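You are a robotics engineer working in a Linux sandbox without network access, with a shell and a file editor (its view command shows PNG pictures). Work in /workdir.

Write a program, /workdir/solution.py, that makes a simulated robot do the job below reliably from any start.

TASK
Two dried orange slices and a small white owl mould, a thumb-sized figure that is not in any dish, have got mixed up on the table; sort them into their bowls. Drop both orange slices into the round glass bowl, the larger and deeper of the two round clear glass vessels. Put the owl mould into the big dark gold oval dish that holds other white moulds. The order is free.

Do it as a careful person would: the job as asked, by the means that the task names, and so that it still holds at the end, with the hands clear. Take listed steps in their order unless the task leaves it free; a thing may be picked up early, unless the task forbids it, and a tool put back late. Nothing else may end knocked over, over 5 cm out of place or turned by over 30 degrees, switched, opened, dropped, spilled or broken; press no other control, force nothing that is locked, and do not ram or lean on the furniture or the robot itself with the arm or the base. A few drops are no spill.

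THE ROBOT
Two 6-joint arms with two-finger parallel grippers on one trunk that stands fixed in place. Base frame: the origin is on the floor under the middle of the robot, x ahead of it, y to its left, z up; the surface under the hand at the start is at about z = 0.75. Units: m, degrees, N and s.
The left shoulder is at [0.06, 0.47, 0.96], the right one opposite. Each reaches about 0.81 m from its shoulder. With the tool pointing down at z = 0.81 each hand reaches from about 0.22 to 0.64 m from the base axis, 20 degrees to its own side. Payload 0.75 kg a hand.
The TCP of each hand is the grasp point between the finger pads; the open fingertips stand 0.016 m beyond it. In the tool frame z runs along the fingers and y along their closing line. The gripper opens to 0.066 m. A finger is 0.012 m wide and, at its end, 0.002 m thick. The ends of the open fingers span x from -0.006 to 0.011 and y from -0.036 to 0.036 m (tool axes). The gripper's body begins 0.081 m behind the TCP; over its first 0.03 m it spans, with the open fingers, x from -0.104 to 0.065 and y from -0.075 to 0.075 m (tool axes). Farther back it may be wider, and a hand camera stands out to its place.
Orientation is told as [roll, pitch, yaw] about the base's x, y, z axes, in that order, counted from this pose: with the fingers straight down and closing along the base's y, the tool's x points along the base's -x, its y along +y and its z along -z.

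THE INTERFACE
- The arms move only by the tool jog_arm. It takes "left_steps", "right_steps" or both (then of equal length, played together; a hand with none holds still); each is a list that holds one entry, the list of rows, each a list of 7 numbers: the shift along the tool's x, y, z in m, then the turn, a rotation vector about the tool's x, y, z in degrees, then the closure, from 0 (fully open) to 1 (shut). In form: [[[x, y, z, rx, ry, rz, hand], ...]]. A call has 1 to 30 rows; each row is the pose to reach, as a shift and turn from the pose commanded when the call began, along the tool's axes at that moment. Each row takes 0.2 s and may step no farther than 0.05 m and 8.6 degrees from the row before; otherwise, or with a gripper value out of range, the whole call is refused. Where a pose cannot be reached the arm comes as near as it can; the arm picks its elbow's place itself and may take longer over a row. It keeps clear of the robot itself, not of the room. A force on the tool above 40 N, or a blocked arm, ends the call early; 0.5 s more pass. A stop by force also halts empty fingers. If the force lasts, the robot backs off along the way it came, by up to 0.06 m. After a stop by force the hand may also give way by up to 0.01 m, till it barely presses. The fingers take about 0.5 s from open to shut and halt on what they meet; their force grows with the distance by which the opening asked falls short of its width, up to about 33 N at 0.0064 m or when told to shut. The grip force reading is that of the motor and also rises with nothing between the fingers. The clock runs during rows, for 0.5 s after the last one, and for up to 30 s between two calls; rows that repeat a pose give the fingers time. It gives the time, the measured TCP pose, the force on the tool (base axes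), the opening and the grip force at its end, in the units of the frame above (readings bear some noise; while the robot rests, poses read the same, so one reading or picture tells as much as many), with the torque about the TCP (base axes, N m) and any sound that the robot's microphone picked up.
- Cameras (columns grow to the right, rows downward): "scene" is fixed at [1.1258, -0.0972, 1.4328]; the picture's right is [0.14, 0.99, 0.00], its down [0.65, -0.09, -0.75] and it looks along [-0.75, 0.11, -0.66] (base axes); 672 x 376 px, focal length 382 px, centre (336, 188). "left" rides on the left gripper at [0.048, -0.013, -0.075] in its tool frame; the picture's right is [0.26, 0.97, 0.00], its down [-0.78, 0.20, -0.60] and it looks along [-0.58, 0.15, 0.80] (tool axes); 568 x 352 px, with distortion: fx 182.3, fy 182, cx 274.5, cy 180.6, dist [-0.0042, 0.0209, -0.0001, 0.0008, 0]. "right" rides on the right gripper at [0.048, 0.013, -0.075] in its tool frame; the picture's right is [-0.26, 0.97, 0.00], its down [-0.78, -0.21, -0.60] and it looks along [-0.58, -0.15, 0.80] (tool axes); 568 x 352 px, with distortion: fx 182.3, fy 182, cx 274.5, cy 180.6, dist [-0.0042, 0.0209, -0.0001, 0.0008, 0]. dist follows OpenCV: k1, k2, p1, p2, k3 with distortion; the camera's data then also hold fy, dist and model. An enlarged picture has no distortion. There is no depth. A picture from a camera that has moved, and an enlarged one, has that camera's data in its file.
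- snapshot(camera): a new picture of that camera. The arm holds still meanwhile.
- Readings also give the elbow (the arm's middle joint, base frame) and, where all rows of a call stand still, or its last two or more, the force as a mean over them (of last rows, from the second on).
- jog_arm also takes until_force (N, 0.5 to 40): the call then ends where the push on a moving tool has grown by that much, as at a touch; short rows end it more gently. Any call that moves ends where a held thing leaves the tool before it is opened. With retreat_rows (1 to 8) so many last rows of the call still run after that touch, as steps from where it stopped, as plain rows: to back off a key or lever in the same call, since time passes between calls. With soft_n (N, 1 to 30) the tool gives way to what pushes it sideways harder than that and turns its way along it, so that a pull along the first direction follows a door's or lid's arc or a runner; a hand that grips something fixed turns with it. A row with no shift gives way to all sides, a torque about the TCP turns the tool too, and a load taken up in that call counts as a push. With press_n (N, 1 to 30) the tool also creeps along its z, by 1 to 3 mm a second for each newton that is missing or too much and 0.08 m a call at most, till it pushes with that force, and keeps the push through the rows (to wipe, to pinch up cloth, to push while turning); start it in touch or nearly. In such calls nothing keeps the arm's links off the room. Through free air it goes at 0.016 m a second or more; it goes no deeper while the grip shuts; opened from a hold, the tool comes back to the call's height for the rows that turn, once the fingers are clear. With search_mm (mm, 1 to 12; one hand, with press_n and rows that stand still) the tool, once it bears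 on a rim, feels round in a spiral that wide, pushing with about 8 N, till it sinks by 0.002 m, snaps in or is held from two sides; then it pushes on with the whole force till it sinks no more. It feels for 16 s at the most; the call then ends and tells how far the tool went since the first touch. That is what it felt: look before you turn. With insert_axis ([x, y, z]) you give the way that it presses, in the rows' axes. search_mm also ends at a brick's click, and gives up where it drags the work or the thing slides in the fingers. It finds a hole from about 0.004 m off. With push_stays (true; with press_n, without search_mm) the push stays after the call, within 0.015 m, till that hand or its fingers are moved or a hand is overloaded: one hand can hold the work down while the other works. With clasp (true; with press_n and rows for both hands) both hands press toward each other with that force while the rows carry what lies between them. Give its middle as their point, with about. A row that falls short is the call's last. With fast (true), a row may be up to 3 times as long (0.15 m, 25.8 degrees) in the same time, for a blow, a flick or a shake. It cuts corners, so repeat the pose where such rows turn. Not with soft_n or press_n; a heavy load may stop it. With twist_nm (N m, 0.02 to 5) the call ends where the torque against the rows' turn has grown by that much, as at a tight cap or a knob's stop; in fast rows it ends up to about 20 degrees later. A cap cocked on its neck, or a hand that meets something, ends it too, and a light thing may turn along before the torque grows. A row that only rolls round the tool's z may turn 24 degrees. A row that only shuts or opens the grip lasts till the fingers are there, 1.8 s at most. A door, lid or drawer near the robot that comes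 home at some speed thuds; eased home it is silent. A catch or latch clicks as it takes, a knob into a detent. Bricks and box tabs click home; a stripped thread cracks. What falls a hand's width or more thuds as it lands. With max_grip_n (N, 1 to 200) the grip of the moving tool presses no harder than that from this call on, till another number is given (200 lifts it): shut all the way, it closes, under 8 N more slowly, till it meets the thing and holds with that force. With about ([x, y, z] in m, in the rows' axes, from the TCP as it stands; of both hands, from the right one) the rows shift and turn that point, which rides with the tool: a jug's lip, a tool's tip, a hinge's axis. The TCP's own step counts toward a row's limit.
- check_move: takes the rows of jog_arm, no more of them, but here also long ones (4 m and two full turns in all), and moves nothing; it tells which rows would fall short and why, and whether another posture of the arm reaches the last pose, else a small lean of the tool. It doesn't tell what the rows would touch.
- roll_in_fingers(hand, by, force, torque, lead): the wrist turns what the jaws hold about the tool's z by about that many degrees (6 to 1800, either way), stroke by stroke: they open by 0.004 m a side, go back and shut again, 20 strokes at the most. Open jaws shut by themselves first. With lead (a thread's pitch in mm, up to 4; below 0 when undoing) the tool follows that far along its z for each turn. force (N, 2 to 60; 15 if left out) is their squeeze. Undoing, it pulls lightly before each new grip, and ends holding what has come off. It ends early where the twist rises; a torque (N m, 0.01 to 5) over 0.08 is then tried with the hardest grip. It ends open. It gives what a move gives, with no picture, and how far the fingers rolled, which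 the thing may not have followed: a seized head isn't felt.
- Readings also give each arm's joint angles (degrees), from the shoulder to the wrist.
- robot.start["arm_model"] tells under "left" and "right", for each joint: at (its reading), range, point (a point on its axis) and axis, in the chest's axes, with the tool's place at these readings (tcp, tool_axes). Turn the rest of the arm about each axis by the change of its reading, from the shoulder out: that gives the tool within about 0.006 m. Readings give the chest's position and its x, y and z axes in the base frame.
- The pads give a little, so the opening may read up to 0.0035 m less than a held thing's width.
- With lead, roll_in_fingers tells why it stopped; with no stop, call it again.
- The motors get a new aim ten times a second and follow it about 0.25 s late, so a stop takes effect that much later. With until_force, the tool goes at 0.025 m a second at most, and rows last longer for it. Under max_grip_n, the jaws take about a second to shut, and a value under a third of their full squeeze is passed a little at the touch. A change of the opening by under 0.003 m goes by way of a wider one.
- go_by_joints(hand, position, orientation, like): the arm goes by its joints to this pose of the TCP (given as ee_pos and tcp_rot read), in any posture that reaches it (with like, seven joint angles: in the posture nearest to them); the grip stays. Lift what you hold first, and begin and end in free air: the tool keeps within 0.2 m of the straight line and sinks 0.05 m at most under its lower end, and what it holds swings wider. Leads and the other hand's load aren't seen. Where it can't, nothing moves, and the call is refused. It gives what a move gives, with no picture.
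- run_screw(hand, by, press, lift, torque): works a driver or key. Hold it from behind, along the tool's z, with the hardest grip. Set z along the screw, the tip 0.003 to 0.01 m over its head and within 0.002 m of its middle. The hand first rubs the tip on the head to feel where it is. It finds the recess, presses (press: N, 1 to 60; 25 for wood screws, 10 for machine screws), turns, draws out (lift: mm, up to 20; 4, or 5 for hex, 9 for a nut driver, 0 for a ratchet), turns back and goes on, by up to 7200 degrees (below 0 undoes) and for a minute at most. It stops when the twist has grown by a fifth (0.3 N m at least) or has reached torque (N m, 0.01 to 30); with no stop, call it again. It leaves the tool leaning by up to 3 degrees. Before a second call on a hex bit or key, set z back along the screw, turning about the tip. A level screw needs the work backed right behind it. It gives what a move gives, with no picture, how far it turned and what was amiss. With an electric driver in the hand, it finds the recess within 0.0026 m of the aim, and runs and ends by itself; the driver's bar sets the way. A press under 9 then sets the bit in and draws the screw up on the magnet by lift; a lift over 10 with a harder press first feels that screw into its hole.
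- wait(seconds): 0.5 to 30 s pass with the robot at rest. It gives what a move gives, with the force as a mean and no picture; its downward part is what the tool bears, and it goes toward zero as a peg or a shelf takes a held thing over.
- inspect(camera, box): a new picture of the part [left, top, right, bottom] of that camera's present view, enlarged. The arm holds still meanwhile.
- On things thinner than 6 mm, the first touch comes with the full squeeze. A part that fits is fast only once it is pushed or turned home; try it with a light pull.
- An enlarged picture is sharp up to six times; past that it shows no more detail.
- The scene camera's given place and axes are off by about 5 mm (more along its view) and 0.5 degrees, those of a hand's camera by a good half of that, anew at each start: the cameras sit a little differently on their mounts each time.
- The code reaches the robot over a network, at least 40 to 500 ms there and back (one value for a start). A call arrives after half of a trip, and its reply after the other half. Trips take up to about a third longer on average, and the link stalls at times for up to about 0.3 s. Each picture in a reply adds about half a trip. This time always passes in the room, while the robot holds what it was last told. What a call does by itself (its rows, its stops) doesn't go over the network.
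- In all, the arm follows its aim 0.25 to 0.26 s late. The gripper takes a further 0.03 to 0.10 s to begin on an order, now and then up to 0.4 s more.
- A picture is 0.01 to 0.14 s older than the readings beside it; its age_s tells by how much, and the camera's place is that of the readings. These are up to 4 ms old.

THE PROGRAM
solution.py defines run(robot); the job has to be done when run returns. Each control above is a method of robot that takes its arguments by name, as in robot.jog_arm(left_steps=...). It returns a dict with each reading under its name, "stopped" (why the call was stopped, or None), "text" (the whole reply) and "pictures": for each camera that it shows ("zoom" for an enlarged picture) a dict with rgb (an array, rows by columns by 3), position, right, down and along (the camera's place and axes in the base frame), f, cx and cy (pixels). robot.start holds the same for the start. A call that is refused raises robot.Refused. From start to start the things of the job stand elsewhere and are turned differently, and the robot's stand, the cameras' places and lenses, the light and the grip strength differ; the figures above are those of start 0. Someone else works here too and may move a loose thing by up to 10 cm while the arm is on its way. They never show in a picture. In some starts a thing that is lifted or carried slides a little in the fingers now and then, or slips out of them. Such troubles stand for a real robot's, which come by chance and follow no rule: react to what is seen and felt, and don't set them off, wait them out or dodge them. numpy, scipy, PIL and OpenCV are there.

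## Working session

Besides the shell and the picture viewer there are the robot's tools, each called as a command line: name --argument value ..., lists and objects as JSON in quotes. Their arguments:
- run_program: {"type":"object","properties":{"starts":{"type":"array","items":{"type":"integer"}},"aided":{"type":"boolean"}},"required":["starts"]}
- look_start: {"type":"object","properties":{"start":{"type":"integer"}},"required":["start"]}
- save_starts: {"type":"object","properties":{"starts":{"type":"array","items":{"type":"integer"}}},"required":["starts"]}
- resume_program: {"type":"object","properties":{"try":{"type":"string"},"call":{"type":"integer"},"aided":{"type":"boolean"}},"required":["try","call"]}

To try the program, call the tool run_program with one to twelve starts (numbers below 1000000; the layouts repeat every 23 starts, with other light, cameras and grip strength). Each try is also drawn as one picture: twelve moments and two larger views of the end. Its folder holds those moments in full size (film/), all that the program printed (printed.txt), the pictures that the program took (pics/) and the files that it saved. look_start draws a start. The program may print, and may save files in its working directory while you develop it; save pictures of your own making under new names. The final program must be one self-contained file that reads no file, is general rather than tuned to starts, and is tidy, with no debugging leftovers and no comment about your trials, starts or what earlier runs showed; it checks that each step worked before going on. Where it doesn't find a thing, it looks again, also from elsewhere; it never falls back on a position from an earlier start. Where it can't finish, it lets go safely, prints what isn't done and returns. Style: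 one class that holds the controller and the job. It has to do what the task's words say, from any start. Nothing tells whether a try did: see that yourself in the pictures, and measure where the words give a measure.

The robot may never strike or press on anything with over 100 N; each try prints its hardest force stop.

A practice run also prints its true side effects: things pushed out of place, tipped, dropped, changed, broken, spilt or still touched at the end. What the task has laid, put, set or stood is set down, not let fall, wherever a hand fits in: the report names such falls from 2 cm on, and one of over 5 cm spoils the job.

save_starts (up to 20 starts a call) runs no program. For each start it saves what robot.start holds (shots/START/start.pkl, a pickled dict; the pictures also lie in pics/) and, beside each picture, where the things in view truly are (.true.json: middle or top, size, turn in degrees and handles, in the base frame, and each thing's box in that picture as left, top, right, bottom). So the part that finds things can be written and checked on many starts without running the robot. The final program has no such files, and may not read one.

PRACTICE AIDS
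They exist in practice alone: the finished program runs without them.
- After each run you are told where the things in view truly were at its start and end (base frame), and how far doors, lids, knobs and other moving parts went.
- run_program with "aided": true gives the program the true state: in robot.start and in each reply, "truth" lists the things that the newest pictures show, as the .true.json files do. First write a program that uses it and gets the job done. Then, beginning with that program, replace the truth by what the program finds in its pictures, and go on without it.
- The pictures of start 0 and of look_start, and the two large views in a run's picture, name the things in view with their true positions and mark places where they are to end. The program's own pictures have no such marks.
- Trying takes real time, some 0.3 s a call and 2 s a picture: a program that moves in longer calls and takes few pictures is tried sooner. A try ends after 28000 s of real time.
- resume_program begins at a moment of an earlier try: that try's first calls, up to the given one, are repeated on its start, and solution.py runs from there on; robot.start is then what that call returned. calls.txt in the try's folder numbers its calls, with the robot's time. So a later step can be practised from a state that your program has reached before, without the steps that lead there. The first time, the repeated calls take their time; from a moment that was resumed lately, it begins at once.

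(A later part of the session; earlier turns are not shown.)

run_program --starts '[5,6,9,10,11,12]'

```text
start 5: the program ran to its end; ended at 347 s after 209 calls; force stops 0; side effects: none; picture: runs/017_start5/film.png
truly, at the start (base frame, m): owl mould middle [0.261, 0.166, 0.779], turned 139.0 degrees; oval dish middle [0.617, 0.184, 0.77], turned -100.0 degrees; dried orange slice middle [0.324, 0.087, 0.753], turned -24.0 degrees; round glass bowl middle [0.297, -0.165, 0.787], turned 3.0 degrees; dried orange slice middle [0.282, -0.072, 0.753], turned 24.0 degrees; pipette middle [0.394, -0.038, 0.758], turned 33.0 degrees; paper cup middle [0.442, 0.139, 0.796], turned 108.0 degrees; fragrance bottle cap middle [0.467, 0.204, 0.806], turned -98.0 degrees; place mat middle [0.377, -0.001, 0.751], turned -90.0 degrees; wooden wick holder middle [0.398, -0.015, 0.752], turned 38.0 degrees; taper candle middle [0.613, -0.053, 0.962], turned -90.0 degrees; square glass middle [0.409, 0.05, 0.78], turned -93.0 degrees; fragrance bottle middle [0.467, 0.204, 0.78], turned -98.0 degrees; tealight glass middle [0.453, -0.29, 0.764], turned -90.0 degrees; paper towel middle [0.321, 0.394, 0.751], its own corners [[0.212, 0.283, 0.754], [0.428, 0.281, 0.753], [0.43, 0.506, 0.757], [0.214, 0.508, 0.754]], 100% lying open; long candle wick middle [0.482, 0.034, 0.757], turned -85.0 degrees
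truly, at the end (base frame, m): owl mould middle [0.593, 0.237, 0.779], turned -111.0 degrees; oval dish middle [0.617, 0.184, 0.77], turned -100.0 degrees; dried orange slice middle [0.286, -0.165, 0.757], turned 6.0 degrees; round glass bowl middle [0.29, -0.161, 0.787], turned 3.0 degrees; dried orange slice middle [0.293, -0.156, 0.761], turned 136.0 degrees; paper towel middle [0.321, 0.394, 0.751], its own corners [[0.212, 0.283, 0.754], [0.428, 0.281, 0.753], [0.43, 0.506, 0.757], [0.214, 0.508, 0.754]], 100% lying open; paper towel middle [0.331, 0.405, 0.75], its own corners [[0.271, 0.262, 0.75], [0.477, 0.352, 0.75], [0.391, 0.549, 0.752], [0.185, 0.459, 0.748]], 100% lying open; paper cup middle [0.437, 0.141, 0.796], turned 107.0 degrees; fragrance bottle cap middle [0.463, 0.206, 0.806], turned -99.0 degrees; pipette middle [0.388, -0.035, 0.758], turned 33.0 degrees; tealight glass middle [0.453, -0.29, 0.764], turned -90.0 degrees; fragrance bottle middle [0.463, 0.206, 0.78], turned -99.0 degrees; square glass middle [0.404, 0.053, 0.78], turned -93.0 degrees
Looking again: the right arm was stopped: stopped in row 7 (right hand): the held thing left the tool; the commanded pose is now the measured one

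start 6: the program ran to its end; ended at 374 s after 190 calls; force stops 0; side effects: none; picture: runs/017_start6/film.png
truly, at the start (base frame, m): owl mould middle [0.401, 0.205, 0.779], turned 150.0 degrees; oval dish middle [0.667, 0.184, 0.77], turned -100.0 degrees; dried orange slice middle [0.323, 0.07, 0.753], turned 162.0 degrees; round glass bowl middle [0.404, -0.178, 0.787], turned -53.0 degrees; dried orange slice middle [0.307, -0.075, 0.753], turned 7.0 degrees; pipette middle [0.444, -0.038, 0.758], turned 33.0 degrees; place mat middle [0.427, -0.001, 0.751], turned -90.0 degrees; wooden wick holder middle [0.448, -0.015, 0.752], turned 38.0 degrees; paper cup middle [0.492, 0.139, 0.796], turned 108.0 degrees; square glass middle [0.46, 0.05, 0.78], turned -93.0 degrees; fragrance bottle cap middle [0.517, 0.204, 0.806], turned -98.0 degrees; taper candle middle [0.663, -0.053, 0.962], turned -90.0 degrees; fragrance bottle middle [0.517, 0.204, 0.78], turned -98.0 degrees; long candle wick middle [0.532, 0.034, 0.757], turned -85.0 degrees; tealight glass middle [0.503, -0.29, 0.764], turned -90.0 degrees; paper towel middle [0.371, 0.394, 0.751], its own corners [[0.262, 0.283, 0.754], [0.478, 0.281, 0.753], [0.48, 0.505, 0.757], [0.264, 0.508, 0.754]], 100% lying open
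truly, at the end (base frame, m): owl mould middle [0.641, 0.223, 0.779], turned 161.0 degrees; oval dish middle [0.667, 0.184, 0.77], turned -100.0 degrees; dried orange slice middle [0.401, -0.182, 0.757], turned 138.0 degrees; round glass bowl middle [0.404, -0.178, 0.787], turned -53.0 degrees; dried orange slice middle [0.402, -0.18, 0.761], turned -10.0 degrees; paper towel middle [0.371, 0.394, 0.751], its own corners [[0.262, 0.283, 0.754], [0.478, 0.281, 0.753], [0.48, 0.505, 0.757], [0.264, 0.508, 0.754]], 100% lying open; paper towel middle [0.381, 0.405, 0.75], its own corners [[0.321, 0.262, 0.75], [0.527, 0.352, 0.75], [0.441, 0.549, 0.752], [0.235, 0.459, 0.748]], 100% lying open; paper cup middle [0.492, 0.139, 0.796], turned 108.0 degrees
Looking again: the owl is not seen where it was

start 9: the program ran to its end; ended at 238 s after 145 calls; force stops 0; side effects: none; picture: runs/017_start9/film.png
truly, at the start (base frame, m): owl mould middle [0.405, 0.134, 0.779], turned 97.0 degrees; oval dish middle [0.667, 0.134, 0.77], turned -100.0 degrees; dried orange slice middle [0.403, 0.07, 0.753], turned 11.0 degrees; round glass bowl middle [0.523, -0.234, 0.787], turned -163.0 degrees; dried orange slice middle [0.342, -0.21, 0.753], turned 58.0 degrees; pipette middle [0.444, -0.088, 0.758], turned 33.0 degrees; paper cup middle [0.492, 0.089, 0.796], turned 108.0 degrees; place mat middle [0.427, -0.051, 0.751], turned -90.0 degrees; wooden wick holder middle [0.448, -0.065, 0.752], turned 38.0 degrees; fragrance bottle cap middle [0.517, 0.154, 0.806], turned -98.0 degrees; square glass middle [0.46, 0.0, 0.78], turned -93.0 degrees; taper candle middle [0.663, -0.103, 0.962], turned -90.0 degrees; fragrance bottle middle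 [0.517, 0.154, 0.78], turned -98.0 degrees; tealight glass middle [0.503, -0.34, 0.764], turned -90.0 degrees; paper towel middle [0.371, 0.344, 0.751], its own corners [[0.262, 0.233, 0.754], [0.478, 0.231, 0.753], [0.48, 0.455, 0.757], [0.264, 0.458, 0.754]], 100% lying open; paper towel middle [0.381, 0.355, 0.75], its own corners [[0.321, 0.212, 0.75], [0.527, 0.302, 0.75], [0.441, 0.499, 0.752], [0.235, 0.409, 0.748]], 100% lying open
truly, at the end (base frame, m): owl mould middle [0.667, 0.18, 0.779], turned 125.0 degrees; oval dish middle [0.667, 0.134, 0.77], turned -100.0 degrees; dried orange slice middle [0.524, -0.233, 0.757], turned 21.0 degrees; round glass bowl middle [0.52, -0.233, 0.787], turned -163.0 degrees; dried orange slice middle [0.521, -0.234, 0.761], turned 44.0 degrees; paper towel middle [0.371, 0.344, 0.751], its own corners [[0.262, 0.233, 0.754], [0.478, 0.231, 0.753], [0.48, 0.455, 0.757], [0.264, 0.458, 0.754]], 100% lying open; paper towel middle [0.381, 0.355, 0.75], its own corners [[0.321, 0.212, 0.75], [0.527, 0.302, 0.75], [0.441, 0.499, 0.752], [0.235, 0.409, 0.748]], 100% lying open; pipette middle [0.442, -0.087, 0.758], turned 33.0 degrees

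start 10: the program ran to its end; ended at 982 s after 430 calls; force stops 0; side effects: none; picture: runs/017_start10/film.png
truly, at the start (base frame, m): owl mould middle [0.337, 0.134, 0.779], turned -120.0 degrees; oval dish middle [0.667, 0.134, 0.77], turned -100.0 degrees; dried orange slice middle [0.332, 0.029, 0.753], turned 62.0 degrees; round glass bowl middle [0.388, -0.332, 0.786], turned -80.0 degrees; dried orange slice middle [0.337, -0.149, 0.753], turned 3.0 degrees; paper cup middle [0.492, 0.089, 0.796], turned 108.0 degrees; fragrance bottle cap middle [0.517, 0.154, 0.806], turned -98.0 degrees; square glass middle [0.46, 0.001, 0.78], turned -93.0 degrees; fragrance bottle middle [0.517, 0.154, 0.78], turned -98.0 degrees; pipette middle [0.444, -0.088, 0.758], turned 33.0 degrees; place mat middle [0.427, -0.051, 0.751], turned -90.0 degrees; taper candle middle [0.663, -0.103, 0.962], turned -90.0 degrees; wooden wick holder middle [0.448, -0.065, 0.752], turned 38.0 degrees; paper towel middle [0.371, 0.344, 0.751], its own corners [[0.262, 0.233, 0.754], [0.478, 0.231, 0.753], [0.48, 0.456, 0.757], [0.264, 0.458, 0.754]], 100% lying open; tealight glass middle [0.503, -0.34, 0.764], turned -90.0 degrees; long candle wick middle [0.532, -0.016, 0.757], turned -85.0 degrees
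truly, at the end (base frame, m): owl mould middle [0.657, 0.189, 0.779], turned -102.0 degrees; oval dish middle [0.667, 0.134, 0.77], turned -100.0 degrees; dried orange slice middle [0.388, -0.332, 0.756], turned 36.0 degrees; round glass bowl middle [0.388, -0.332, 0.786], turned -80.0 degrees; dried orange slice middle [0.38, -0.329, 0.76], turned -24.0 degrees; paper towel middle [0.371, 0.344, 0.751], its own corners [[0.262, 0.233, 0.754], [0.478, 0.231, 0.753], [0.48, 0.456, 0.757], [0.264, 0.458, 0.754]], 100% lying open; paper towel middle [0.381, 0.355, 0.75], its own corners [[0.321, 0.212, 0.75], [0.527, 0.302, 0.75], [0.441, 0.499, 0.752], [0.235, 0.409, 0.748]], 100% lying open; pipette middle [0.429, -0.071, 0.758], turned 32.0 degrees
Looking again: the bowl is not found
Looking again: the bowl is not found
Looking again: the bowl is not found
Looking again: the bowl is not found
Looking again: the bowl is not seen where it was
Looking again: the bowl is not seen where it was
Looking again: the bowl is not seen where it was

start 11: the program ran to its end; ended at 238 s after 150 calls; force stops 0; side effects: none; picture: runs/017_start11/film.png
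truly, at the start (base frame, m): owl mould middle [0.409, 0.164, 0.779], turned -179.0 degrees; oval dish middle [0.617, 0.134, 0.77], turned -100.0 degrees; dried orange slice middle [0.264, 0.022, 0.753], turned -66.0 degrees; round glass bowl middle [0.324, -0.204, 0.787], turned -104.0 degrees; dried orange slice middle [0.268, -0.095, 0.753], turned -25.0 degrees; paper cup middle [0.442, 0.089, 0.796], turned 108.0 degrees; fragrance bottle cap middle [0.467, 0.154, 0.806], turned -98.0 degrees; fragrance bottle middle [0.467, 0.154, 0.78], turned -98.0 degrees; square glass middle [0.41, 0.001, 0.78], turned -93.0 degrees; pipette middle [0.394, -0.088, 0.758], turned 33.0 degrees; place mat middle [0.377, -0.051, 0.751], turned -90.0 degrees; long candle wick middle [0.482, -0.016, 0.757], turned -85.0 degrees; wooden wick holder middle [0.398, -0.065, 0.752], turned 38.0 degrees; taper candle middle [0.613, -0.103, 0.962], turned -90.0 degrees; paper towel middle [0.321, 0.344, 0.751], its own corners [[0.212, 0.233, 0.754], [0.428, 0.231, 0.753], [0.43, 0.456, 0.757], [0.214, 0.458, 0.754]], 100% lying open; paper towel middle [0.331, 0.355, 0.75], its own corners [[0.271, 0.212, 0.75], [0.477, 0.302, 0.75], [0.391, 0.499, 0.752], [0.185, 0.409, 0.748]], 100% lying open
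truly, at the end (base frame, m): owl mould middle [0.589, 0.16, 0.779], turned -160.0 degrees; oval dish middle [0.617, 0.134, 0.77], turned -100.0 degrees; dried orange slice middle [0.323, -0.202, 0.757], turned -21.0 degrees; round glass bowl middle [0.323, -0.204, 0.787], turned -104.0 degrees; dried orange slice middle [0.322, -0.208, 0.761], turned -73.0 degrees; paper towel middle [0.321, 0.344, 0.751], its own corners [[0.212, 0.233, 0.754], [0.428, 0.231, 0.753], [0.43, 0.456, 0.757], [0.214, 0.458, 0.754]], 100% lying open; paper towel middle [0.331, 0.355, 0.75], its own corners [[0.271, 0.212, 0.75], [0.477, 0.302, 0.75], [0.391, 0.499, 0.752], [0.185, 0.409, 0.748]], 100% lying open; pipette middle [0.393, -0.088, 0.758], turned 33.0 degrees; fragrance bottle cap middle [0.466, 0.154, 0.806], turned -98.0 degrees; paper cup middle [0.441, 0.089, 0.796], turned 108.0 degrees; place mat middle [0.377, -0.05, 0.751], turned -90.0 degrees; wooden wick holder middle [0.398, -0.065, 0.752], turned 38.0 degrees; fragrance bottle middle [0.466, 0.154, 0.78], turned -98.0 degrees; tealight glass middle [0.453, -0.34, 0.764], turned -90.0 degrees

start 12: the program ran to its end; ended at 333 s after 192 calls; force stops 0; side effects: none; picture: runs/017_start12/film.png
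truly, at the start (base frame, m): owl mould middle [0.372, 0.032, 0.779], turned 94.0 degrees; oval dish middle [0.667, 0.134, 0.77], turned -100.0 degrees; dried orange slice middle [0.31, -0.062, 0.753], turned -171.0 degrees; round glass bowl middle [0.406, -0.317, 0.786], turned -176.0 degrees; dried orange slice middle [0.308, 0.015, 0.753], turned -180.0 degrees; pipette middle [0.444, -0.088, 0.758], turned 33.0 degrees; place mat middle [0.427, -0.051, 0.751], turned -90.0 degrees; wooden wick holder middle [0.448, -0.065, 0.752], turned 38.0 degrees; square glass middle [0.46, 0.001, 0.78], turned -93.0 degrees; paper cup middle [0.492, 0.089, 0.796], turned 108.0 degrees; taper candle middle [0.663, -0.103, 0.962], turned -90.0 degrees; long candle wick middle [0.532, -0.016, 0.757], turned -85.0 degrees; tealight glass middle [0.503, -0.34, 0.764], turned -90.0 degrees; fragrance bottle cap middle [0.517, 0.154, 0.806], turned -98.0 degrees; fragrance bottle middle [0.517, 0.154, 0.78], turned -98.0 degrees; candlestick middle [0.663, -0.103, 0.818], turned -60.0 degrees
truly, at the end (base frame, m): owl mould middle [0.653, 0.197, 0.779], turned 92.0 degrees; oval dish middle [0.667, 0.134, 0.77], turned -100.0 degrees; dried orange slice middle [0.398, -0.318, 0.76], turned -76.0 degrees; round glass bowl middle [0.406, -0.317, 0.786], turned -176.0 degrees; dried orange slice middle [0.405, -0.319, 0.756], turned 141.0 degrees; paper towel middle [0.371, 0.344, 0.751], its own corners [[0.262, 0.233, 0.754], [0.478, 0.231, 0.753], [0.48, 0.456, 0.757], [0.264, 0.458, 0.754]], 100% lying open; paper towel middle [0.381, 0.355, 0.75], its own corners [[0.321, 0.212, 0.75], [0.527, 0.302, 0.75], [0.441, 0.499, 0.752], [0.235, 0.409, 0.748]], 100% lying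 open; pipette middle [0.441, -0.085, 0.758], turned 33.0 degrees
Looking again: the right arm was stopped: stopped in row 12 (right hand): the held thing left the tool; the commanded pose is now the measured one
```

```bash
cd /workdir && ls runs | tail -20 && cat dev/lg.sh && wc -l src/*
```

```text
015_start1
015_start10
015_start11
015_start2
015_start3
015_start4
015_start5
015_start6
015_start7
015_start8
015_start9
016_start2
016_start4
016_start8
017_start10
017_start11
017_start12
017_start5
017_start6
017_start9
#!/bin/bash
for r in "$@"; do echo "== $r"; grep "PLAN\|touch\|grip\|!!\|MOVED\|CAMERA\|DROPPED" /workdir/runs/$r/dev_log.txt | sed 's/ cpu.*//; s/  */ /g' | cut -c1-170; done
   23 src/a_head.py
  232 src/b_geo.py
  176 src/c_find.py
  179 src/d_room.py
  544 src/e_job.py
 1154 total
```

```bash
cd /workdir && cat src/a_head* src/b_geo*
```

```text
"""Sort two dried orange slices into the round glass bowl and the owl mould into the oval dish.

The scene camera gives a map of the table.  Every hand picture is matched to that
map, which tells where the hand truly is, and the views together give the things
and the heights around them.  Each grasp and release is planned against those
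heights, corrected by a close look, and checked before the next step.
"""
from contextlib import suppress
from itertools import product
from types import SimpleNamespace as Record

import cv2
import numpy as np
from scipy.optimize import least_squares
from scipy.spatial.transform import Rotation

TABLE = 0.751
AREA = (0.12, 0.88, -0.56, 0.52)  # mapped part of the table: x from, x to, y from, y to
SIDE = {"left": 1, "right": -1}
DOWN = np.diag([-1.0, 1.0, -1.0])  # tool axes with the fingers straight down
UP = np.array([0.0, 0.0, 1.0])
FULL_OPENING = 0.066
TIP, TIP_FRONT, TIP_REAR = 0.016, -0.0016, 0.0083  # the end of a finger: its tool z, and its span in tool x


# ---------------------------------------------------------------- views and maps

def turn(rotvec):
    return cv2.Rodrigues(np.asarray(rotvec, float))[0]


def turn_vector(rot):
    return Rotation.from_matrix(rot).as_rotvec()


def make_view(picture):
    """A picture without distortion, with its camera and a mask of usable pixels."""
    axes = np.stack([picture["right"], picture["down"], picture["along"]], 1)
    lens = np.array([[picture["f"], 0, picture["cx"] - 0.5], [0, picture["f"], picture["cy"] - 0.5], [0, 0, 1]])
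    return Record(rgb=picture["rgb"], mask=np.ones(picture["rgb"].shape[:2], np.uint8), lens=lens,
                  pos=np.array(picture["position"], float), rot=Rotation.from_matrix(axes).as_matrix())


def altered(record, **fields):
    return Record(**{**vars(record), **fields})


def join_tiles(tiles):
    """One large view from enlarged parts of the same camera's picture."""
    f = tiles[0].lens[0, 0]
    corners = np.concatenate([(np.array([[0, 0], t.mask.shape[::-1]]) - t.lens[:2, 2]) * f / t.lens[0, 0]
                              for t in tiles])
    low, size = corners.min(0), tuple(np.ptp(corners, axis=0).astype(int))
    lens = np.array([[f, 0, -low[0]], [0, f, -low[1]], [0, 0, 1]])
    total, weight = np.zeros((size[1], size[0], 3), np.float32), np.zeros(size[::-1], np.float32)
    for tile in tiles:
        warp = lens @ np.linalg.inv(tile.lens)
        blend = cv2.distanceTransform(np.pad(tile.mask[1:-1, 1:-1], 1), cv2.DIST_L2, 3)
        blend = cv2.warpPerspective(blend, warp, size)
        total += cv2.warpPerspective(tile.rgb, warp, size, borderMode=cv2.BORDER_REPLICATE) * blend[..., None]
        weight += blend
    rgb = (total / np.maximum(weight, 1e-6)[..., None]).astype(np.uint8)
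    return altered(tiles[0], rgb=rgb, mask=(weight > 0).astype(np.uint8), lens=lens)


def project(view, points):
    local = (np.asarray(points) - view.pos) @ view.rot
    return local[..., :2] / np.maximum(local[..., 2:], 1e-3) * view.lens[0, 0] + view.lens[:2, 2]


def on_plane(origin, rays, z):
    return origin + rays * ((z - origin[2]) / rays[..., 2:])


def make_grid(area, step):
    """Cells over a part of the table: rows run along x, columns along y."""
    return Record(origin=np.array([area[0], area[2]]), step=step,
                  shape=(round((area[1] - area[0]) / step) + 1, round((area[3] - area[2]) / step) + 1))


def cell_places(grid):
    return np.moveaxis(np.indices(grid.shape), 0, -1) * grid.step + grid.origin


def look_up(image, grid, points):
    cells = np.rint((np.asarray(points)[..., :2] - grid.origin) / grid.step).astype(int)
    return image[np.clip(cells[..., 0], 0, grid.shape[0] - 1), np.clip(cells[..., 1], 0, grid.shape[1] - 1)]


def plane_warp(view, grid, z):
    """The homography from (column, row) of a level grid to the view's pixels."""
    place = np.array([[0, grid.step, grid.origin[0]], [grid.step, 0, grid.origin[1]], [0, 0, z]])
    return view.lens @ view.rot.T @ (place - np.outer(view.pos, [0, 0, 1]))


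def from_above(view, grid, z, image=None):
    """The view laid onto a level grid, and where that is valid."""
    warp, size = plane_warp(view, grid, z), grid.shape[::-1]
    image = view.rgb if image is None else image
    flat = cv2.warpPerspective(image, warp, size, flags=cv2.INTER_LINEAR | cv2.WARP_INVERSE_MAP)
    seen = cv2.warpPerspective(view.mask, warp, size, flags=cv2.INTER_NEAREST | cv2.WARP_INVERSE_MAP) > 0
    rows, columns = np.ogrid[:grid.shape[0], :grid.shape[1]]
    return flat, seen & (warp[2, 0] * columns + warp[2, 1] * rows + warp[2, 2] > 0)


def smoothed_for(view, step, image):
    """The image blurred just enough to be sampled at this step on the table."""
    pixels = step * view.lens[0, 0] / (1.2 * (view.pos[2] - TABLE))
    return cv2.GaussianBlur(image, (0, 0), 0.45 * pixels) if pixels > 1.3 else image


def log_grey(view):
    return np.log(view.rgb.astype(np.float32).mean(2) + 12)


def masked_blur(image, seen, sigma):
    weight = seen.astype(np.float32)
    return cv2.GaussianBlur(image * weight, (0, 0), sigma) / (cv2.GaussianBlur(weight, (0, 0), sigma) + 1e-4)


def texture(view, grid, fine, coarse):
    """The pattern on the table as this view shows it, free of shading."""
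    grey, seen = from_above(view, grid, TABLE, smoothed_for(view, grid.step, log_grey(view)))
    band = masked_blur(grey, seen, fine / grid.step) - masked_blur(grey, seen, coarse / grid.step)
    return np.tanh(band / 0.1) * seen, seen


def finger_section(z):
    """A finger's front and rear edge (tool x) and its thickness at this tool z."""
    return [np.interp(z, [-0.04, TIP], ends) for ends in ([-0.026, TIP_FRONT], [0.028, TIP_REAR], [0.029, 0.003])]


def finger_corners(opening):
    """Corner points of the two fingers in tool axes."""
    sections = [(z, *finger_section(z)) for z in (TIP, -0.04, -0.081)]
    return [np.array([[x, side * (opening / 2 + out), z] for z, front, rear, thick in sections
                      for x in (front, rear) for out in (0, thick)]) for side in (-1, 1)]


def hide(view, points, margin):
    """Mask out what the convex body with these corners covers."""
    hull = cv2.convexHull(np.clip(project(view, points), -9000, 9000).astype(np.int32))
    cv2.fillConvexPoly(view.mask, hull, 0)
    cv2.polylines(view.mask, [hull], True, 0, max(1, int(2 * margin * view.lens[0, 0])))


# ---------------------------------------------------------------- where the cameras truly are

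MAP = make_grid(AREA, 0.001)
TIP_OUTLINE = np.array([[0.0106, 0.0075, 0.004], [TIP_REAR, 0.002, TIP], [TIP_REAR, 0, TIP], [TIP_FRONT, 0, TIP],
                        [-0.0057, 0.0011, 0.004]])


def camera_place(view):
    """Where a hand's camera sits, from the outline of the wide open fingers; None if that is not clear.

    The view and the result are in tool axes."""
    corners = np.array([((TIP_OUTLINE + [0, FULL_OPENING / 2, 0]) * [1, side, 1])[::side] for side in (-1, 1)])
    points = np.linspace(corners[:, :-1], corners[:, 1:], 12)[1:-1]
    along = project(view, corners[:, 1:]) - project(view, corners[:, :-1])
    outward = along[..., ::-1] * [-1, 1] / np.linalg.norm(along, axis=-1, keepdims=True)
    pos, red = view.pos, cv2.GaussianBlur(view.rgb[..., 0].astype(np.float32), (0, 0), 1)
    for step, width, contrast in ((0.001, 4, 25), (0.0002, 1.5, 150)):
        choices = pos + step * np.array(list(product(range(-10, 11), repeat=3)))
        pixels = project(view, points + (view.pos - choices)[:, None, None, None])
        outside, inside = (cv2.remap(red, np.float32(pixels + way * outward).reshape(len(choices), -1, 2), None,
                                     cv2.INTER_LINEAR, borderMode=cv2.BORDER_REPLICATE) for way in (width, -width))
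        best = np.tanh((outside - inside) / contrast).mean(1).argmax()
        pos = choices[best]
    return pos if (outside[best] - inside[best] > 8).mean() > 0.75 else None


def shifted(view, change, pivot):
    """The view moved by change[:3] and turned by change[3:] about a point."""
    rot = turn(change[3:])
    return altered(view, pos=pivot + change[:3] + rot @ (view.pos - pivot), rot=rot @ view.rot)


def match_patches(view, chart, search):
    """Pairs of table points: where the view puts a patch, and where the map has it."""
    pattern, seen = texture(view, MAP, 0.0012, 0.008)
    height = view.pos[2] - TABLE
    half = int(np.clip(90 * height, 12, 24))
    whole = cv2.erode(seen.astype(np.uint8), np.ones((2 * half + 1,) * 2, np.uint8), borderValue=0) > 0
    whole &= chart.seen & (np.linalg.norm(chart.places - view.pos[:2], axis=2) < 1.3 * height + 0.02)
    edge, stride = half + search, max(8, int(np.sqrt(whole.sum() / 220)))
    pairs = []
    for i, j in np.argwhere(whole[edge:-edge:stride, edge:-edge:stride]) * stride + edge:
        patch = pattern[i - half:i + half + 1, j - half:j + half + 1]
        fit = cv2.matchTemplate(chart.pattern[i - edge:i + edge + 1, j - edge:j + edge + 1], patch,
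                                cv2.TM_CCOEFF_NORMED)
        _, best, _, (b, a) = cv2.minMaxLoc(fit)
        if best > 0.45 and 0 < min(a, b) and max(a, b) < 2 * search:
            before, after = fit[[a - 1, a], [b, b - 1]], fit[[a + 1, a], [b, b + 1]]
            peak = np.array([a, b]) + (after - before) / (2 * (2 * best - before - after) + 1e-6)
            here = chart.places[i, j]
            pairs.append([[*here, TABLE], [*(here + (peak - search) * MAP.step), TABLE]])
    return np.array(pairs).reshape(-1, 2, 3)


def make_chart(scene):
    pattern, seen = texture(scene, MAP, 0.0012, 0.008)
    return Record(pattern=pattern, seen=seen, places=cell_places(MAP))


def register(view, tcp, chart, doubt):
    """The view with its true pose on the map, and the matches behind it; None if it does not match.

    The doubt is how far off the view may be expected to show the table."""
    spread = np.repeat([1.3 * doubt, 4 * doubt], 3)
    stages = (round(3000 * doubt), 0.0012 + doubt / 8), (round(2 + 400 * doubt), 0.001 + doubt / 30)
    change, fitted = np.zeros(6), view
    for search, tolerance in stages:
        pairs = match_patches(fitted, chart, search)
        if len(pairs) < 10:
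            return None
        flat = (pairs[..., :2] * 1000).astype(np.float32)
        _, good = cv2.findHomography(flat[:, 0].copy(), flat[:, 1].copy(), cv2.RANSAC, tolerance * 1000)
        if good is None or good.sum() < max(10, 0.25 * len(pairs)):
            return None
        pairs = pairs[good.ravel() > 0]
        rays, targets = (pairs[:, 0] - fitted.pos) @ fitted.rot, pairs[:, 1]

        def misfit(x):
            moved = shifted(view, x, tcp)
            slip = on_plane(moved.pos, rays @ moved.rot.T, TABLE) - targets
            return np.r_[slip[:, :2].ravel() / 0.0015, x / spread]

        change = least_squares(misfit, change, x_scale=spread).x
        fitted = shifted(view, change, tcp)
    if np.abs(change / spread).max() > 4:
        return None
    return altered(fitted, rays=rays, targets=targets, change=change)


def adjust_scene(scene, sightings):
    """The scene view, corrected so that it agrees with the hands' views and readings.

    A sighting is (hand, view as read, TCP as read, view as registered)."""
    hands = list(SIDE)
    scene_rays = [(fitted.targets[::2] - scene.pos) @ scene.rot for *_, fitted in sightings]
    spread = np.r_[np.repeat([0.007, 0.008], 3), np.tile(np.repeat([0.006, 0.05], 3), 2),
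                   np.tile(np.repeat([0.0015, 0.008], 3), len(sightings))]

    def misfit(x):
        parts = x.reshape(-1, 6)
        camera, slips = shifted(scene, parts[0], scene.pos), [x / spread]
        for k, (hand, view, tcp, fitted) in enumerate(sightings):
            moved = shifted(view, parts[1 + hands.index(hand)] + parts[3 + k], tcp)
            slip = (on_plane(moved.pos, fitted.rays[::2] @ moved.rot.T, TABLE)
                    - on_plane(camera.pos, scene_rays[k] @ camera.rot.T, TABLE))
            slips.append(slip[:, :2].ravel() / 0.0008)
        return np.concatenate(slips)

    return shifted(scene, least_squares(misfit, np.zeros(len(spread)), x_scale=spread).x[:6], scene.pos)
```

```bash
cd /workdir && cat src/c_find* src/d_room*
```

```text
# ---------------------------------------------------------------- finding things by their outlines

def ring(radius, z, other=None):
    """Points on a level circle or ellipse; radii and height in mm."""
    angles = np.linspace(0, 2 * np.pi, 40, endpoint=False)
    return np.stack([radius * np.cos(angles), (other or radius) * np.sin(angles), np.full(40, z)], 1) / 1000


def lathe(*profile):
    return np.concatenate([ring(radius, z) for radius, z in profile])


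def square(half, z):
    return np.array([[-half, -half, z], [half, -half, z], [half, half, z], [-half, half, z]]) / 1000


def tiers(*profile):
    return [ring(radius, z) for radius, z in profile]


def make_shape(outlines, body, sure, step=0.002, yaws=(0,)):
    """Outlines are (points, tone, +1 if the tone is stronger inside); the body is a list of level tiers,
    each drawn over the one before; `sure` is the fit that scores 1, from which on a thing counts as found."""
    return Record(outlines=outlines, body=body, sure=sure, step=step, yaws=np.radians(yaws))


OWL = lathe((13.5, 0), (15.3, 12), (16, 23), (14.9, 36), (13, 46), (10.5, 48))
BELLY = lathe(*[(np.sqrt(45 ** 2 - (z - 38) ** 2), z) for z in range(0, 71, 7)])
DISH_FLOOR = ring(116, 0, 70)
SHAPES = {
    "large slice": make_shape([(ring(17.6, 4), "green", 1), (ring(14, 4), "green", -1)], tiers((21, 4)), 0.46),
    "small slice": make_shape([(ring(16.2, 4), "green", 1), (ring(12.8, 4), "green", -1)], tiers((20, 4)), 0.46),
    "upturned large slice": make_shape([(lathe((20.5, 0), (20.5, 4)), "rind", 1)], tiers((21, 4)), 0.6),
    "upturned small slice": make_shape([(lathe((19, 0), (19, 4)), "rind", 1)], tiers((20, 4)), 0.6),
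    "standing owl": make_shape([(OWL, "pale", 1)], tiers((15, 57)), 0.55),
    "lying owl": make_shape([(OWL[:, ::-1] + [-0.024, 0, 0.015], "pale", 1)], [ring(32, 30, 18)], 0.55,
                            0.003, range(0, 180, 20)),
    "bowl": make_shape([(ring(29.6, 72), "light", 1), (ring(31.7, 72), "light", -1), (BELLY, "pale", 1)],
                       tiers((46, 52), (43, 62), (38, 72)), 0.21, 0.0015),
    "dish": make_shape([(np.r_[ring(128, 0, 83), ring(153.5, 38, 105.5)], "red", 1)],
                       [ring(155, 39, 107), ring(140, 28, 93), ring(127, 14, 80), DISH_FLOOR], 0.42,
                       0.006, range(0, 180, 10)),
    "tealight glass": make_shape([(ring(24, 27), "light", 1), (ring(27, 27), "light", -1)], tiers((31, 28)), 0.3),
    "square glass": make_shape([(square(26.7, 58), "light", 1), (square(30, 58), "light", -1)], [square(30, 59)],
                               0.35, 0.0025, range(0, 90, 15)),
    "cup": make_shape([(lathe((33, 0), (23, 89)), "pale", 1)], tiers((34, 22), (31, 45), (29, 67), (26, 90)), 0.5,
                      0.004),
    "bottle": make_shape([(lathe((10.5, 47), (10.5, 64)), "pale", 1)], tiers((13, 65)), 0.55),
    "candle": make_shape([(lathe((10.5, 136), (9, 290), (2, 303)), "olive", 1),
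                          (lathe((44.5, 1), (44.5, 6)), "pale", 1)],
                         tiers((47, 25), (20, 137), (14, 312)), 0.38, 0.003),
}
TONES = {"light": (1.0, 0.5, 0.0), "green": (0.0, 1.0, 0.0), "pale": (-0.6, 0.0, 1.0), "red": (1.5, -1.5, 0.0),
         "rind": (2.0, -3.0, 0.8), "olive": (-2.0, 1.0, 0.0)}


def tone_image(view, tone, step):
    """A weighted sum of the log colours, smoothed for this step; not a number where the view is masked."""
    image = np.log(view.rgb + np.float32([25, 15, 12])) @ np.float32(TONES[tone])
    return np.where(view.mask > 0, smoothed_for(view, step, image), np.float32(np.nan))


def placed(points, xy, yaw=0.0, z=TABLE):
    return points @ turn([0, 0, yaw]).T + [xy[0], xy[1], z]


def in_view(view, points, margin):
    depth = ((points - view.pos) @ view.rot[:, 2]).min()
    pixels, border = project(view, points), margin * view.lens[0, 0] / max(depth, 0.03)
    return depth > 0.01 and (pixels.max(0) > -border).all() and (pixels.min(0) - border < view.mask.shape[::-1]).all()


def outline_pixels(view, points, count):
    """Evenly spaced pixels on the outline of a convex body, and their inward normals."""
    hull = cv2.convexHull(project(view, points).astype(np.float32))[:, 0]
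    hull = np.r_[hull, hull[:1]]
    length = np.r_[0, np.cumsum(np.linalg.norm(np.diff(hull, axis=0), axis=1))]
    marks = np.linspace(0, length[-1], count, endpoint=False)
    pixels = np.stack([np.interp(marks, length, axis) for axis in hull.T], 1)
    along = np.roll(pixels, -1, 0) - np.roll(pixels, 1, 0)
    return pixels, along[:, ::-1] * [-1, 1] / (np.linalg.norm(along, axis=1, keepdims=True) + 1e-9)


def outline_evidence(view, images, shape, xy, yaw, offsets, width, count):
    """For each offset from xy: how well the view's edges follow the shape, and how much of it is in view."""
    votes = []
    for points, tone, sign in shape.outlines:
        points = placed(points, xy, yaw)
        middle = points.mean(0)
        depth, centre = (middle - view.pos) @ view.rot[:, 2], project(view, middle)
        if depth < 0.03:
            return np.zeros((2, len(offsets)))
        pixels, inward = outline_pixels(view, points, count)
        across = inward * max(0.8, width * view.lens[0, 0] / depth)
        places = (project(view, middle + offsets) - centre)[:, None] + np.r_[pixels + across, pixels - across]
        values = cv2.remap(images[tone], places.astype(np.float32), None, cv2.INTER_LINEAR, borderValue=np.nan)
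        votes.append(np.tanh(sign * (values[:, :count] - values[:, count:]) / 0.25))
    votes = np.concatenate(votes, 1)
    return np.stack([np.nan_to_num(votes).mean(1), np.isfinite(votes).mean(1)])


def outline_scores(views, images, shape, xy, yaw, offsets, width, count):
    votes, seen = sum(outline_evidence(v, i, shape, xy, yaw, offsets, width, count) for v, i in zip(views, images))
    return votes / (seen + 0.3)


def lattice(steps):
    return np.stack([*np.meshgrid(steps, steps, indexing="ij"), np.zeros((len(steps),) * 2)], -1).reshape(-1, 3)


def spaced(low, high, span):
    count = int(np.ceil((high - low) / span))
    return (low + high) / 2 + (np.arange(count) - (count - 1) / 2) * span


def around(xy, reach):
    return xy[0] - reach, xy[0] + reach, xy[1] - reach, xy[1] + reach


def tone_images(views, shape, steps):
    return [{tone: tone_image(view, tone, steps * shape.step) for _, tone, _ in shape.outlines} for view in views]


def score_in_place(views, thing):
    shape = SHAPES[thing.name]
    return outline_scores(views, tone_images(views, shape, 0.6), shape, thing.xy, thing.yaw, np.zeros((1, 3)),
                          0.55 * shape.step, 80)[0] / shape.sure


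def find(views, name, area, keep=3):
    """The places in the area that look most like the shape of this name, best first."""
    shape = SHAPES[name]
    coarse, fine = tone_images(views, shape, 1.3), tone_images(views, shape, 0.6)
    offsets, span = lattice((np.arange(16) - 7.5) * shape.step), 16 * shape.step
    seeds = []
    for xy in product(spaced(*area[:2], span), spaced(*area[2:], span)):
        near = [k for k, view in enumerate(views) if in_view(view, placed(shape.outlines[0][0], xy), span / 2)]
        for yaw in shape.yaws if near else ():
            scores = outline_scores([views[k] for k in near], [coarse[k] for k in near], shape, xy, yaw, offsets,
                                    0.9 * shape.step, 32)
            seeds.append((scores.max(), offsets[scores.argmax(), :2] + xy, yaw))
    starts = []
    for _, xy, yaw in sorted(seeds, key=lambda seed: -seed[0]):
        if len(starts) < keep + 3 and all(np.linalg.norm(xy - other) > 0.4 * span for other, _ in starts):
            starts.append((xy, yaw))
    found = []
    for xy, yaw in starts + [(np.reshape(area, (2, 2)).mean(1), 0.0)]:
        for scale in (0.5, 0.25):
            offsets = lattice(np.arange(-4, 5) * scale * shape.step)
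            turns = np.linspace(-0.25, 0.25, 7) * scale if len(shape.yaws) > 1 else [0.0]
            scores = np.array([outline_scores(views, fine, shape, xy, yaw + extra, offsets, 0.55 * shape.step, 80)
                               for extra in turns])
            i, j = np.unravel_index(scores.argmax(), scores.shape)
            xy, yaw = xy + offsets[j, :2], yaw + turns[i]
        found.append(Record(name=name, kind=name.split()[-1], xy=xy, yaw=yaw, score=scores.max() / shape.sure,
                            body=shape.body))
    return distinct(found, 0.015)[:keep]


def distance(thing, other):
    return np.linalg.norm(thing.xy - other.xy)


def distinct(things, gap):
    """The things, best first, without those that lie close to a better one."""
    kept = []
    for thing in sorted(things, key=lambda thing: -thing.score):
        if all(distance(thing, other) > gap for other in kept):
            kept.append(thing)
    return kept


def find_any(views, names, area):
    return distinct([thing for name in names for thing in find(views, name, area, 4)], 0.025)


# ---------------------------------------------------------------- room for the hand

ROOM = make_grid((-0.1, 0.95, -0.7, 0.7), 0.002)
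MARGINS = np.array([-4, 0, 3, 6, 9, 12, 16, 22]) / 1000
PLATFORM = np.array([[-0.1, -0.62, 0.086], [0.175, -0.62, 0.086], [0.175, 0.62, 0.086], [-0.1, 0.62, 0.086]])


def disc(radius):
    return cv2.getStructuringElement(cv2.MORPH_ELLIPSE, (2 * round(radius / ROOM.step) + 1,) * 2)


def drawn(body, xy=(0, 0), yaw=0.0):
    """Heights over the table of a body of tiers."""
    heights = np.zeros(ROOM.shape, np.float32)
    for tier in body:
        cells = (placed(tier, xy, yaw)[:, :2] - ROOM.origin) / ROOM.step
        cv2.fillPoly(heights, [np.rint(16 * cells[:, ::-1]).astype(np.int32)], float(tier[0, 2]), shift=4)
    return heights


def lies_in(xy, outline, thing):
    return cv2.pointPolygonTest(np.float32(placed(outline, thing.xy, thing.yaw)[:, :2]), tuple(map(float, xy)), 0) > 0


def mould_tiers(view, dish):
    """Whatever looks pale on the dish's floor, taken to be as tall as a mould, in the dish's own frame."""
    pale, seen = from_above(view, ROOM, TABLE + 0.003, tone_image(view, "pale", 0.003))
    floor, seen = drawn([DISH_FLOOR + UP], dish.xy, dish.yaw) > 0, seen & np.isfinite(pale)
    bare = np.percentile(pale[floor & seen], 25) if (floor & seen).any() else 0
    taken = cv2.morphologyEx((floor & (~seen | (pale > bare + 0.8))).astype(np.uint8), cv2.MORPH_OPEN, disc(0.004))
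    outlines = [cells[:, 0, ::-1] * ROOM.step + ROOM.origin - dish.xy
                for cells in cv2.findContours(taken, cv2.RETR_EXTERNAL, cv2.CHAIN_APPROX_SIMPLE)[0]]
    return [np.c_[outline, np.full(len(outline), 0.045)] @ turn(dish.yaw * UP) for outline in outlines]


def litter_map(views):
    """How much each cell stands out from the table in all views, as sticks, wicks and pipettes do."""
    litter = np.full(ROOM.shape, np.nan, np.float32)
    for view in views:
        pale, seen = from_above(view, ROOM, TABLE + 0.004, tone_image(view, "pale", 0.005))
        seen &= np.isfinite(pale)
        pale = np.where(seen, pale, 0).astype(np.float32)
        ridges = cv2.morphologyEx(np.where(seen, pale, pale.max()), cv2.MORPH_TOPHAT, disc(0.012))
        litter = np.fmin(litter, np.where(seen, ridges, np.nan))
    return cv2.dilate(np.clip(np.nan_to_num(litter) / 0.15 - 1.5, 0, 1).astype(np.float32), disc(0.006))


def make_room(heights):
    """For each margin, the level that the hand must stay above."""
    grown = [(cv2.dilate if margin >= 0 else cv2.erode)(heights, disc(abs(margin))) for margin in MARGINS]
    return np.stack([np.where(h > 0, TABLE + h + margin, 0) for h, margin in zip(grown, MARGINS)], -1)


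def hand_points(opening):
    """Points on the outside of the fingers and the gripper's body, in tool axes."""
    points = []
    for z in np.arange(TIP, -0.075, -0.007):
        front, rear, thick = finger_section(z)
        points += [[x, side * (opening / 2 + out), z] for side in (-1, 1)
                   for x, out in [(front, 0), (rear, 0), *((x, thick) for x in np.linspace(front, rear, 4))]]
    for x, y in product(np.linspace(-0.104, 0.068, 14), np.linspace(-0.075, 0.075, 12)):
        rim = abs(y) > 0.07 or not -0.1 < x < 0.06
        face = -0.072 if x > 0.025 and abs(y) < 0.04 else -0.081
        points += [[x, y, z] for z in ((face, -0.11, -0.14, -0.17) if rim else (face,))]
    return np.array(points)


def grasp_place(thing, places, rot, floor=TABLE):
    """Where the TCP is when it holds a thing that rests at one of these places.

    A slice is held by the very ends of the fingers, with their lower corners on the floor."""
    feet = np.insert(places, 2, floor, axis=-1)
    if thing.kind == "owl":
        return feet + (0.027 if thing.name == "standing owl" else 0.021) * UP - 0.002 * rot[:, 0]
    bite = rot @ [(TIP_FRONT + TIP_REAR) / 2 - 0.0075 * rot[2, 0], 0, TIP]
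    return feet - np.append(bite[:2], min(rot[2] @ [x, 0, TIP] for x in (TIP_FRONT, TIP_REAR)))


def held_points(thing, lean):
    """Points on the foot and the top of a thing that was grasped with this lean, in tool axes."""
    rot, tier = tool_axes(0, lean), thing.body[0][::2]
    return (np.r_[tier * [1, 1, 0], tier] - grasp_place(thing, np.zeros(2), rot, 0)) @ rot


def clearance(room, points):
    """The widest margin that each set of points keeps."""
    kept = (points[..., 2:] > look_up(room, ROOM, points)).all(-2).sum(-1)
    return np.r_[-0.02, MARGINS][kept]


def tool_axes(heading, lean):
    """Fingers down, leaning toward a heading by so many degrees; the closing line stays level."""
    return Rotation.from_euler("yz", [-lean, heading], degrees=True).as_matrix() @ DOWN


# ---------------------------------------------------------------- the arm

JOINTS = [0, 1, 3, 4, 5, 6]
WRIST, REACH = 0.2, 0.58  # from the wrist to the TCP, and from the shoulder to the wrist
PLAY = np.radians([[-0.2, -2.1, -1.1, -0.2, -0.3, -0.3],  # how far a joint's aim leads it going down ...
                   [0.25, -0.1, 0.1, 0.15, 0.3, 0.25]])  # ... and going up in angle


def make_arm(start, hand):
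    model, chest = start["arm_model"][hand], np.array(start["chest position"])
    axes = np.array(model["axis"])[JOINTS]
    return Record(at=np.radians(model["at"])[JOINTS], points=np.array(model["point"])[JOINTS] + chest,
                  axes=axes / np.linalg.norm(axes, axis=1, keepdims=True), tcp=np.array(model["tcp"]) + chest,
                  rot=Rotation.from_matrix(np.array(model["tool_axes"]).T).as_matrix(),
                  shoulder=np.array(model["point"][1]) + chest, aim=None, lead=PLAY.copy(), closure=0.0,
                  error=np.zeros(6), camera=None, load=None)


def forward(arm, angles):
    """The TCP's position and axes at these joint angles, and their Jacobian."""
    rot, shift, axes, points = np.eye(3), np.zeros(3), [], []
    for axis, point, angle in zip(arm.axes, arm.points, angles - arm.at):
        axes.append(rot @ axis)
        points.append(rot @ point + shift)
        step = turn(axis * angle)
        rot, shift = rot @ step, rot @ (point - step @ point) + shift
    pos = rot @ arm.tcp + shift
    return pos, rot @ arm.rot, np.r_[np.cross(axes, pos - np.array(points)).T, np.transpose(axes)]


def inverse(arm, pos, rot, angles):
    """The joint angles near the given ones that reach this pose."""
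    for _ in range(40):
        now_pos, now_rot, jacobian = forward(arm, angles)
        error = np.r_[pos - now_pos, turn_vector(rot @ now_rot.T)]
        if np.abs(error).max() < 1e-5:
            break
        step = np.linalg.solve(jacobian.T @ jacobian + 1e-5 * np.eye(6), jacobian.T @ error)
        angles = angles + step * min(1, 0.2 / np.abs(step).max())
    return angles


def stretch(arm, pos, rot):
    return np.linalg.norm(pos - WRIST * rot[:, 2] - arm.shoulder, axis=-1)


def within_reach(arm, pos, rot, reach=REACH + 0.008):
    """The position drawn level toward the shoulder as far as the arm needs it."""
    out = pos - WRIST * rot[:, 2] - arm.shoulder
    span = np.sqrt(max(reach ** 2 - out[2] ** 2, 0.01))
    return pos - np.append(out[:2], 0) * max(0, 1 - span / np.linalg.norm(out[:2]))


def bearing(arm, xy):
    return np.degrees(np.arctan2(*(np.asarray(xy)[:2] - arm.shoulder[:2])[::-1]))


def best_stance(arm, room, spots_for, points, leans, headings=None, penalty=None):
    """The reachable stance that leaves the hand most room; spots_for gives the TCP's choices for its axes."""
    best, spots = Record(cost=np.inf), spots_for(DOWN)
    if not len(spots):
        return best
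    ahead = bearing(arm, spots.mean(0))
    turns = np.arange(-90, 91, 7.5) if headings is None else (headings - ahead + 180) % 360 - 180
    for lean, away in product(leans, turns[np.abs(turns) <= 100]):
        rot = tool_axes(ahead + away, lean)
        spots = spots_for(rot)
        far = np.maximum(stretch(arm, spots, rot), stretch(arm, spots + 0.045 * UP, rot))
        spots, far = spots[far < REACH], far[far < REACH]
        if len(spots):
            gaps = clearance(room, spots[:, None] + points @ rot.T)
            costs = (10 * np.exp(-gaps / 0.006) + (lean / 30) ** 2 + 0.5 * (away / 90) ** 2
                     + 20 * np.maximum(far - 0.55, 0) + (penalty(spots, rot) if penalty else 0))
            k = costs.argmin()
            if costs[k] < best.cost and gaps[k] >= MARGINS[0]:
                best = Record(cost=costs[k], pos=spots[k], rot=rot, lean=lean, gap=gaps[k])
    return best


def between(start, goal, share):
    """The pose that lies this share of the way from one pose to another."""
    return start[0] + share * (goal[0] - start[0]), turn(share * turn_vector(goal[1] @ start[1].T)) @ start[1]
```

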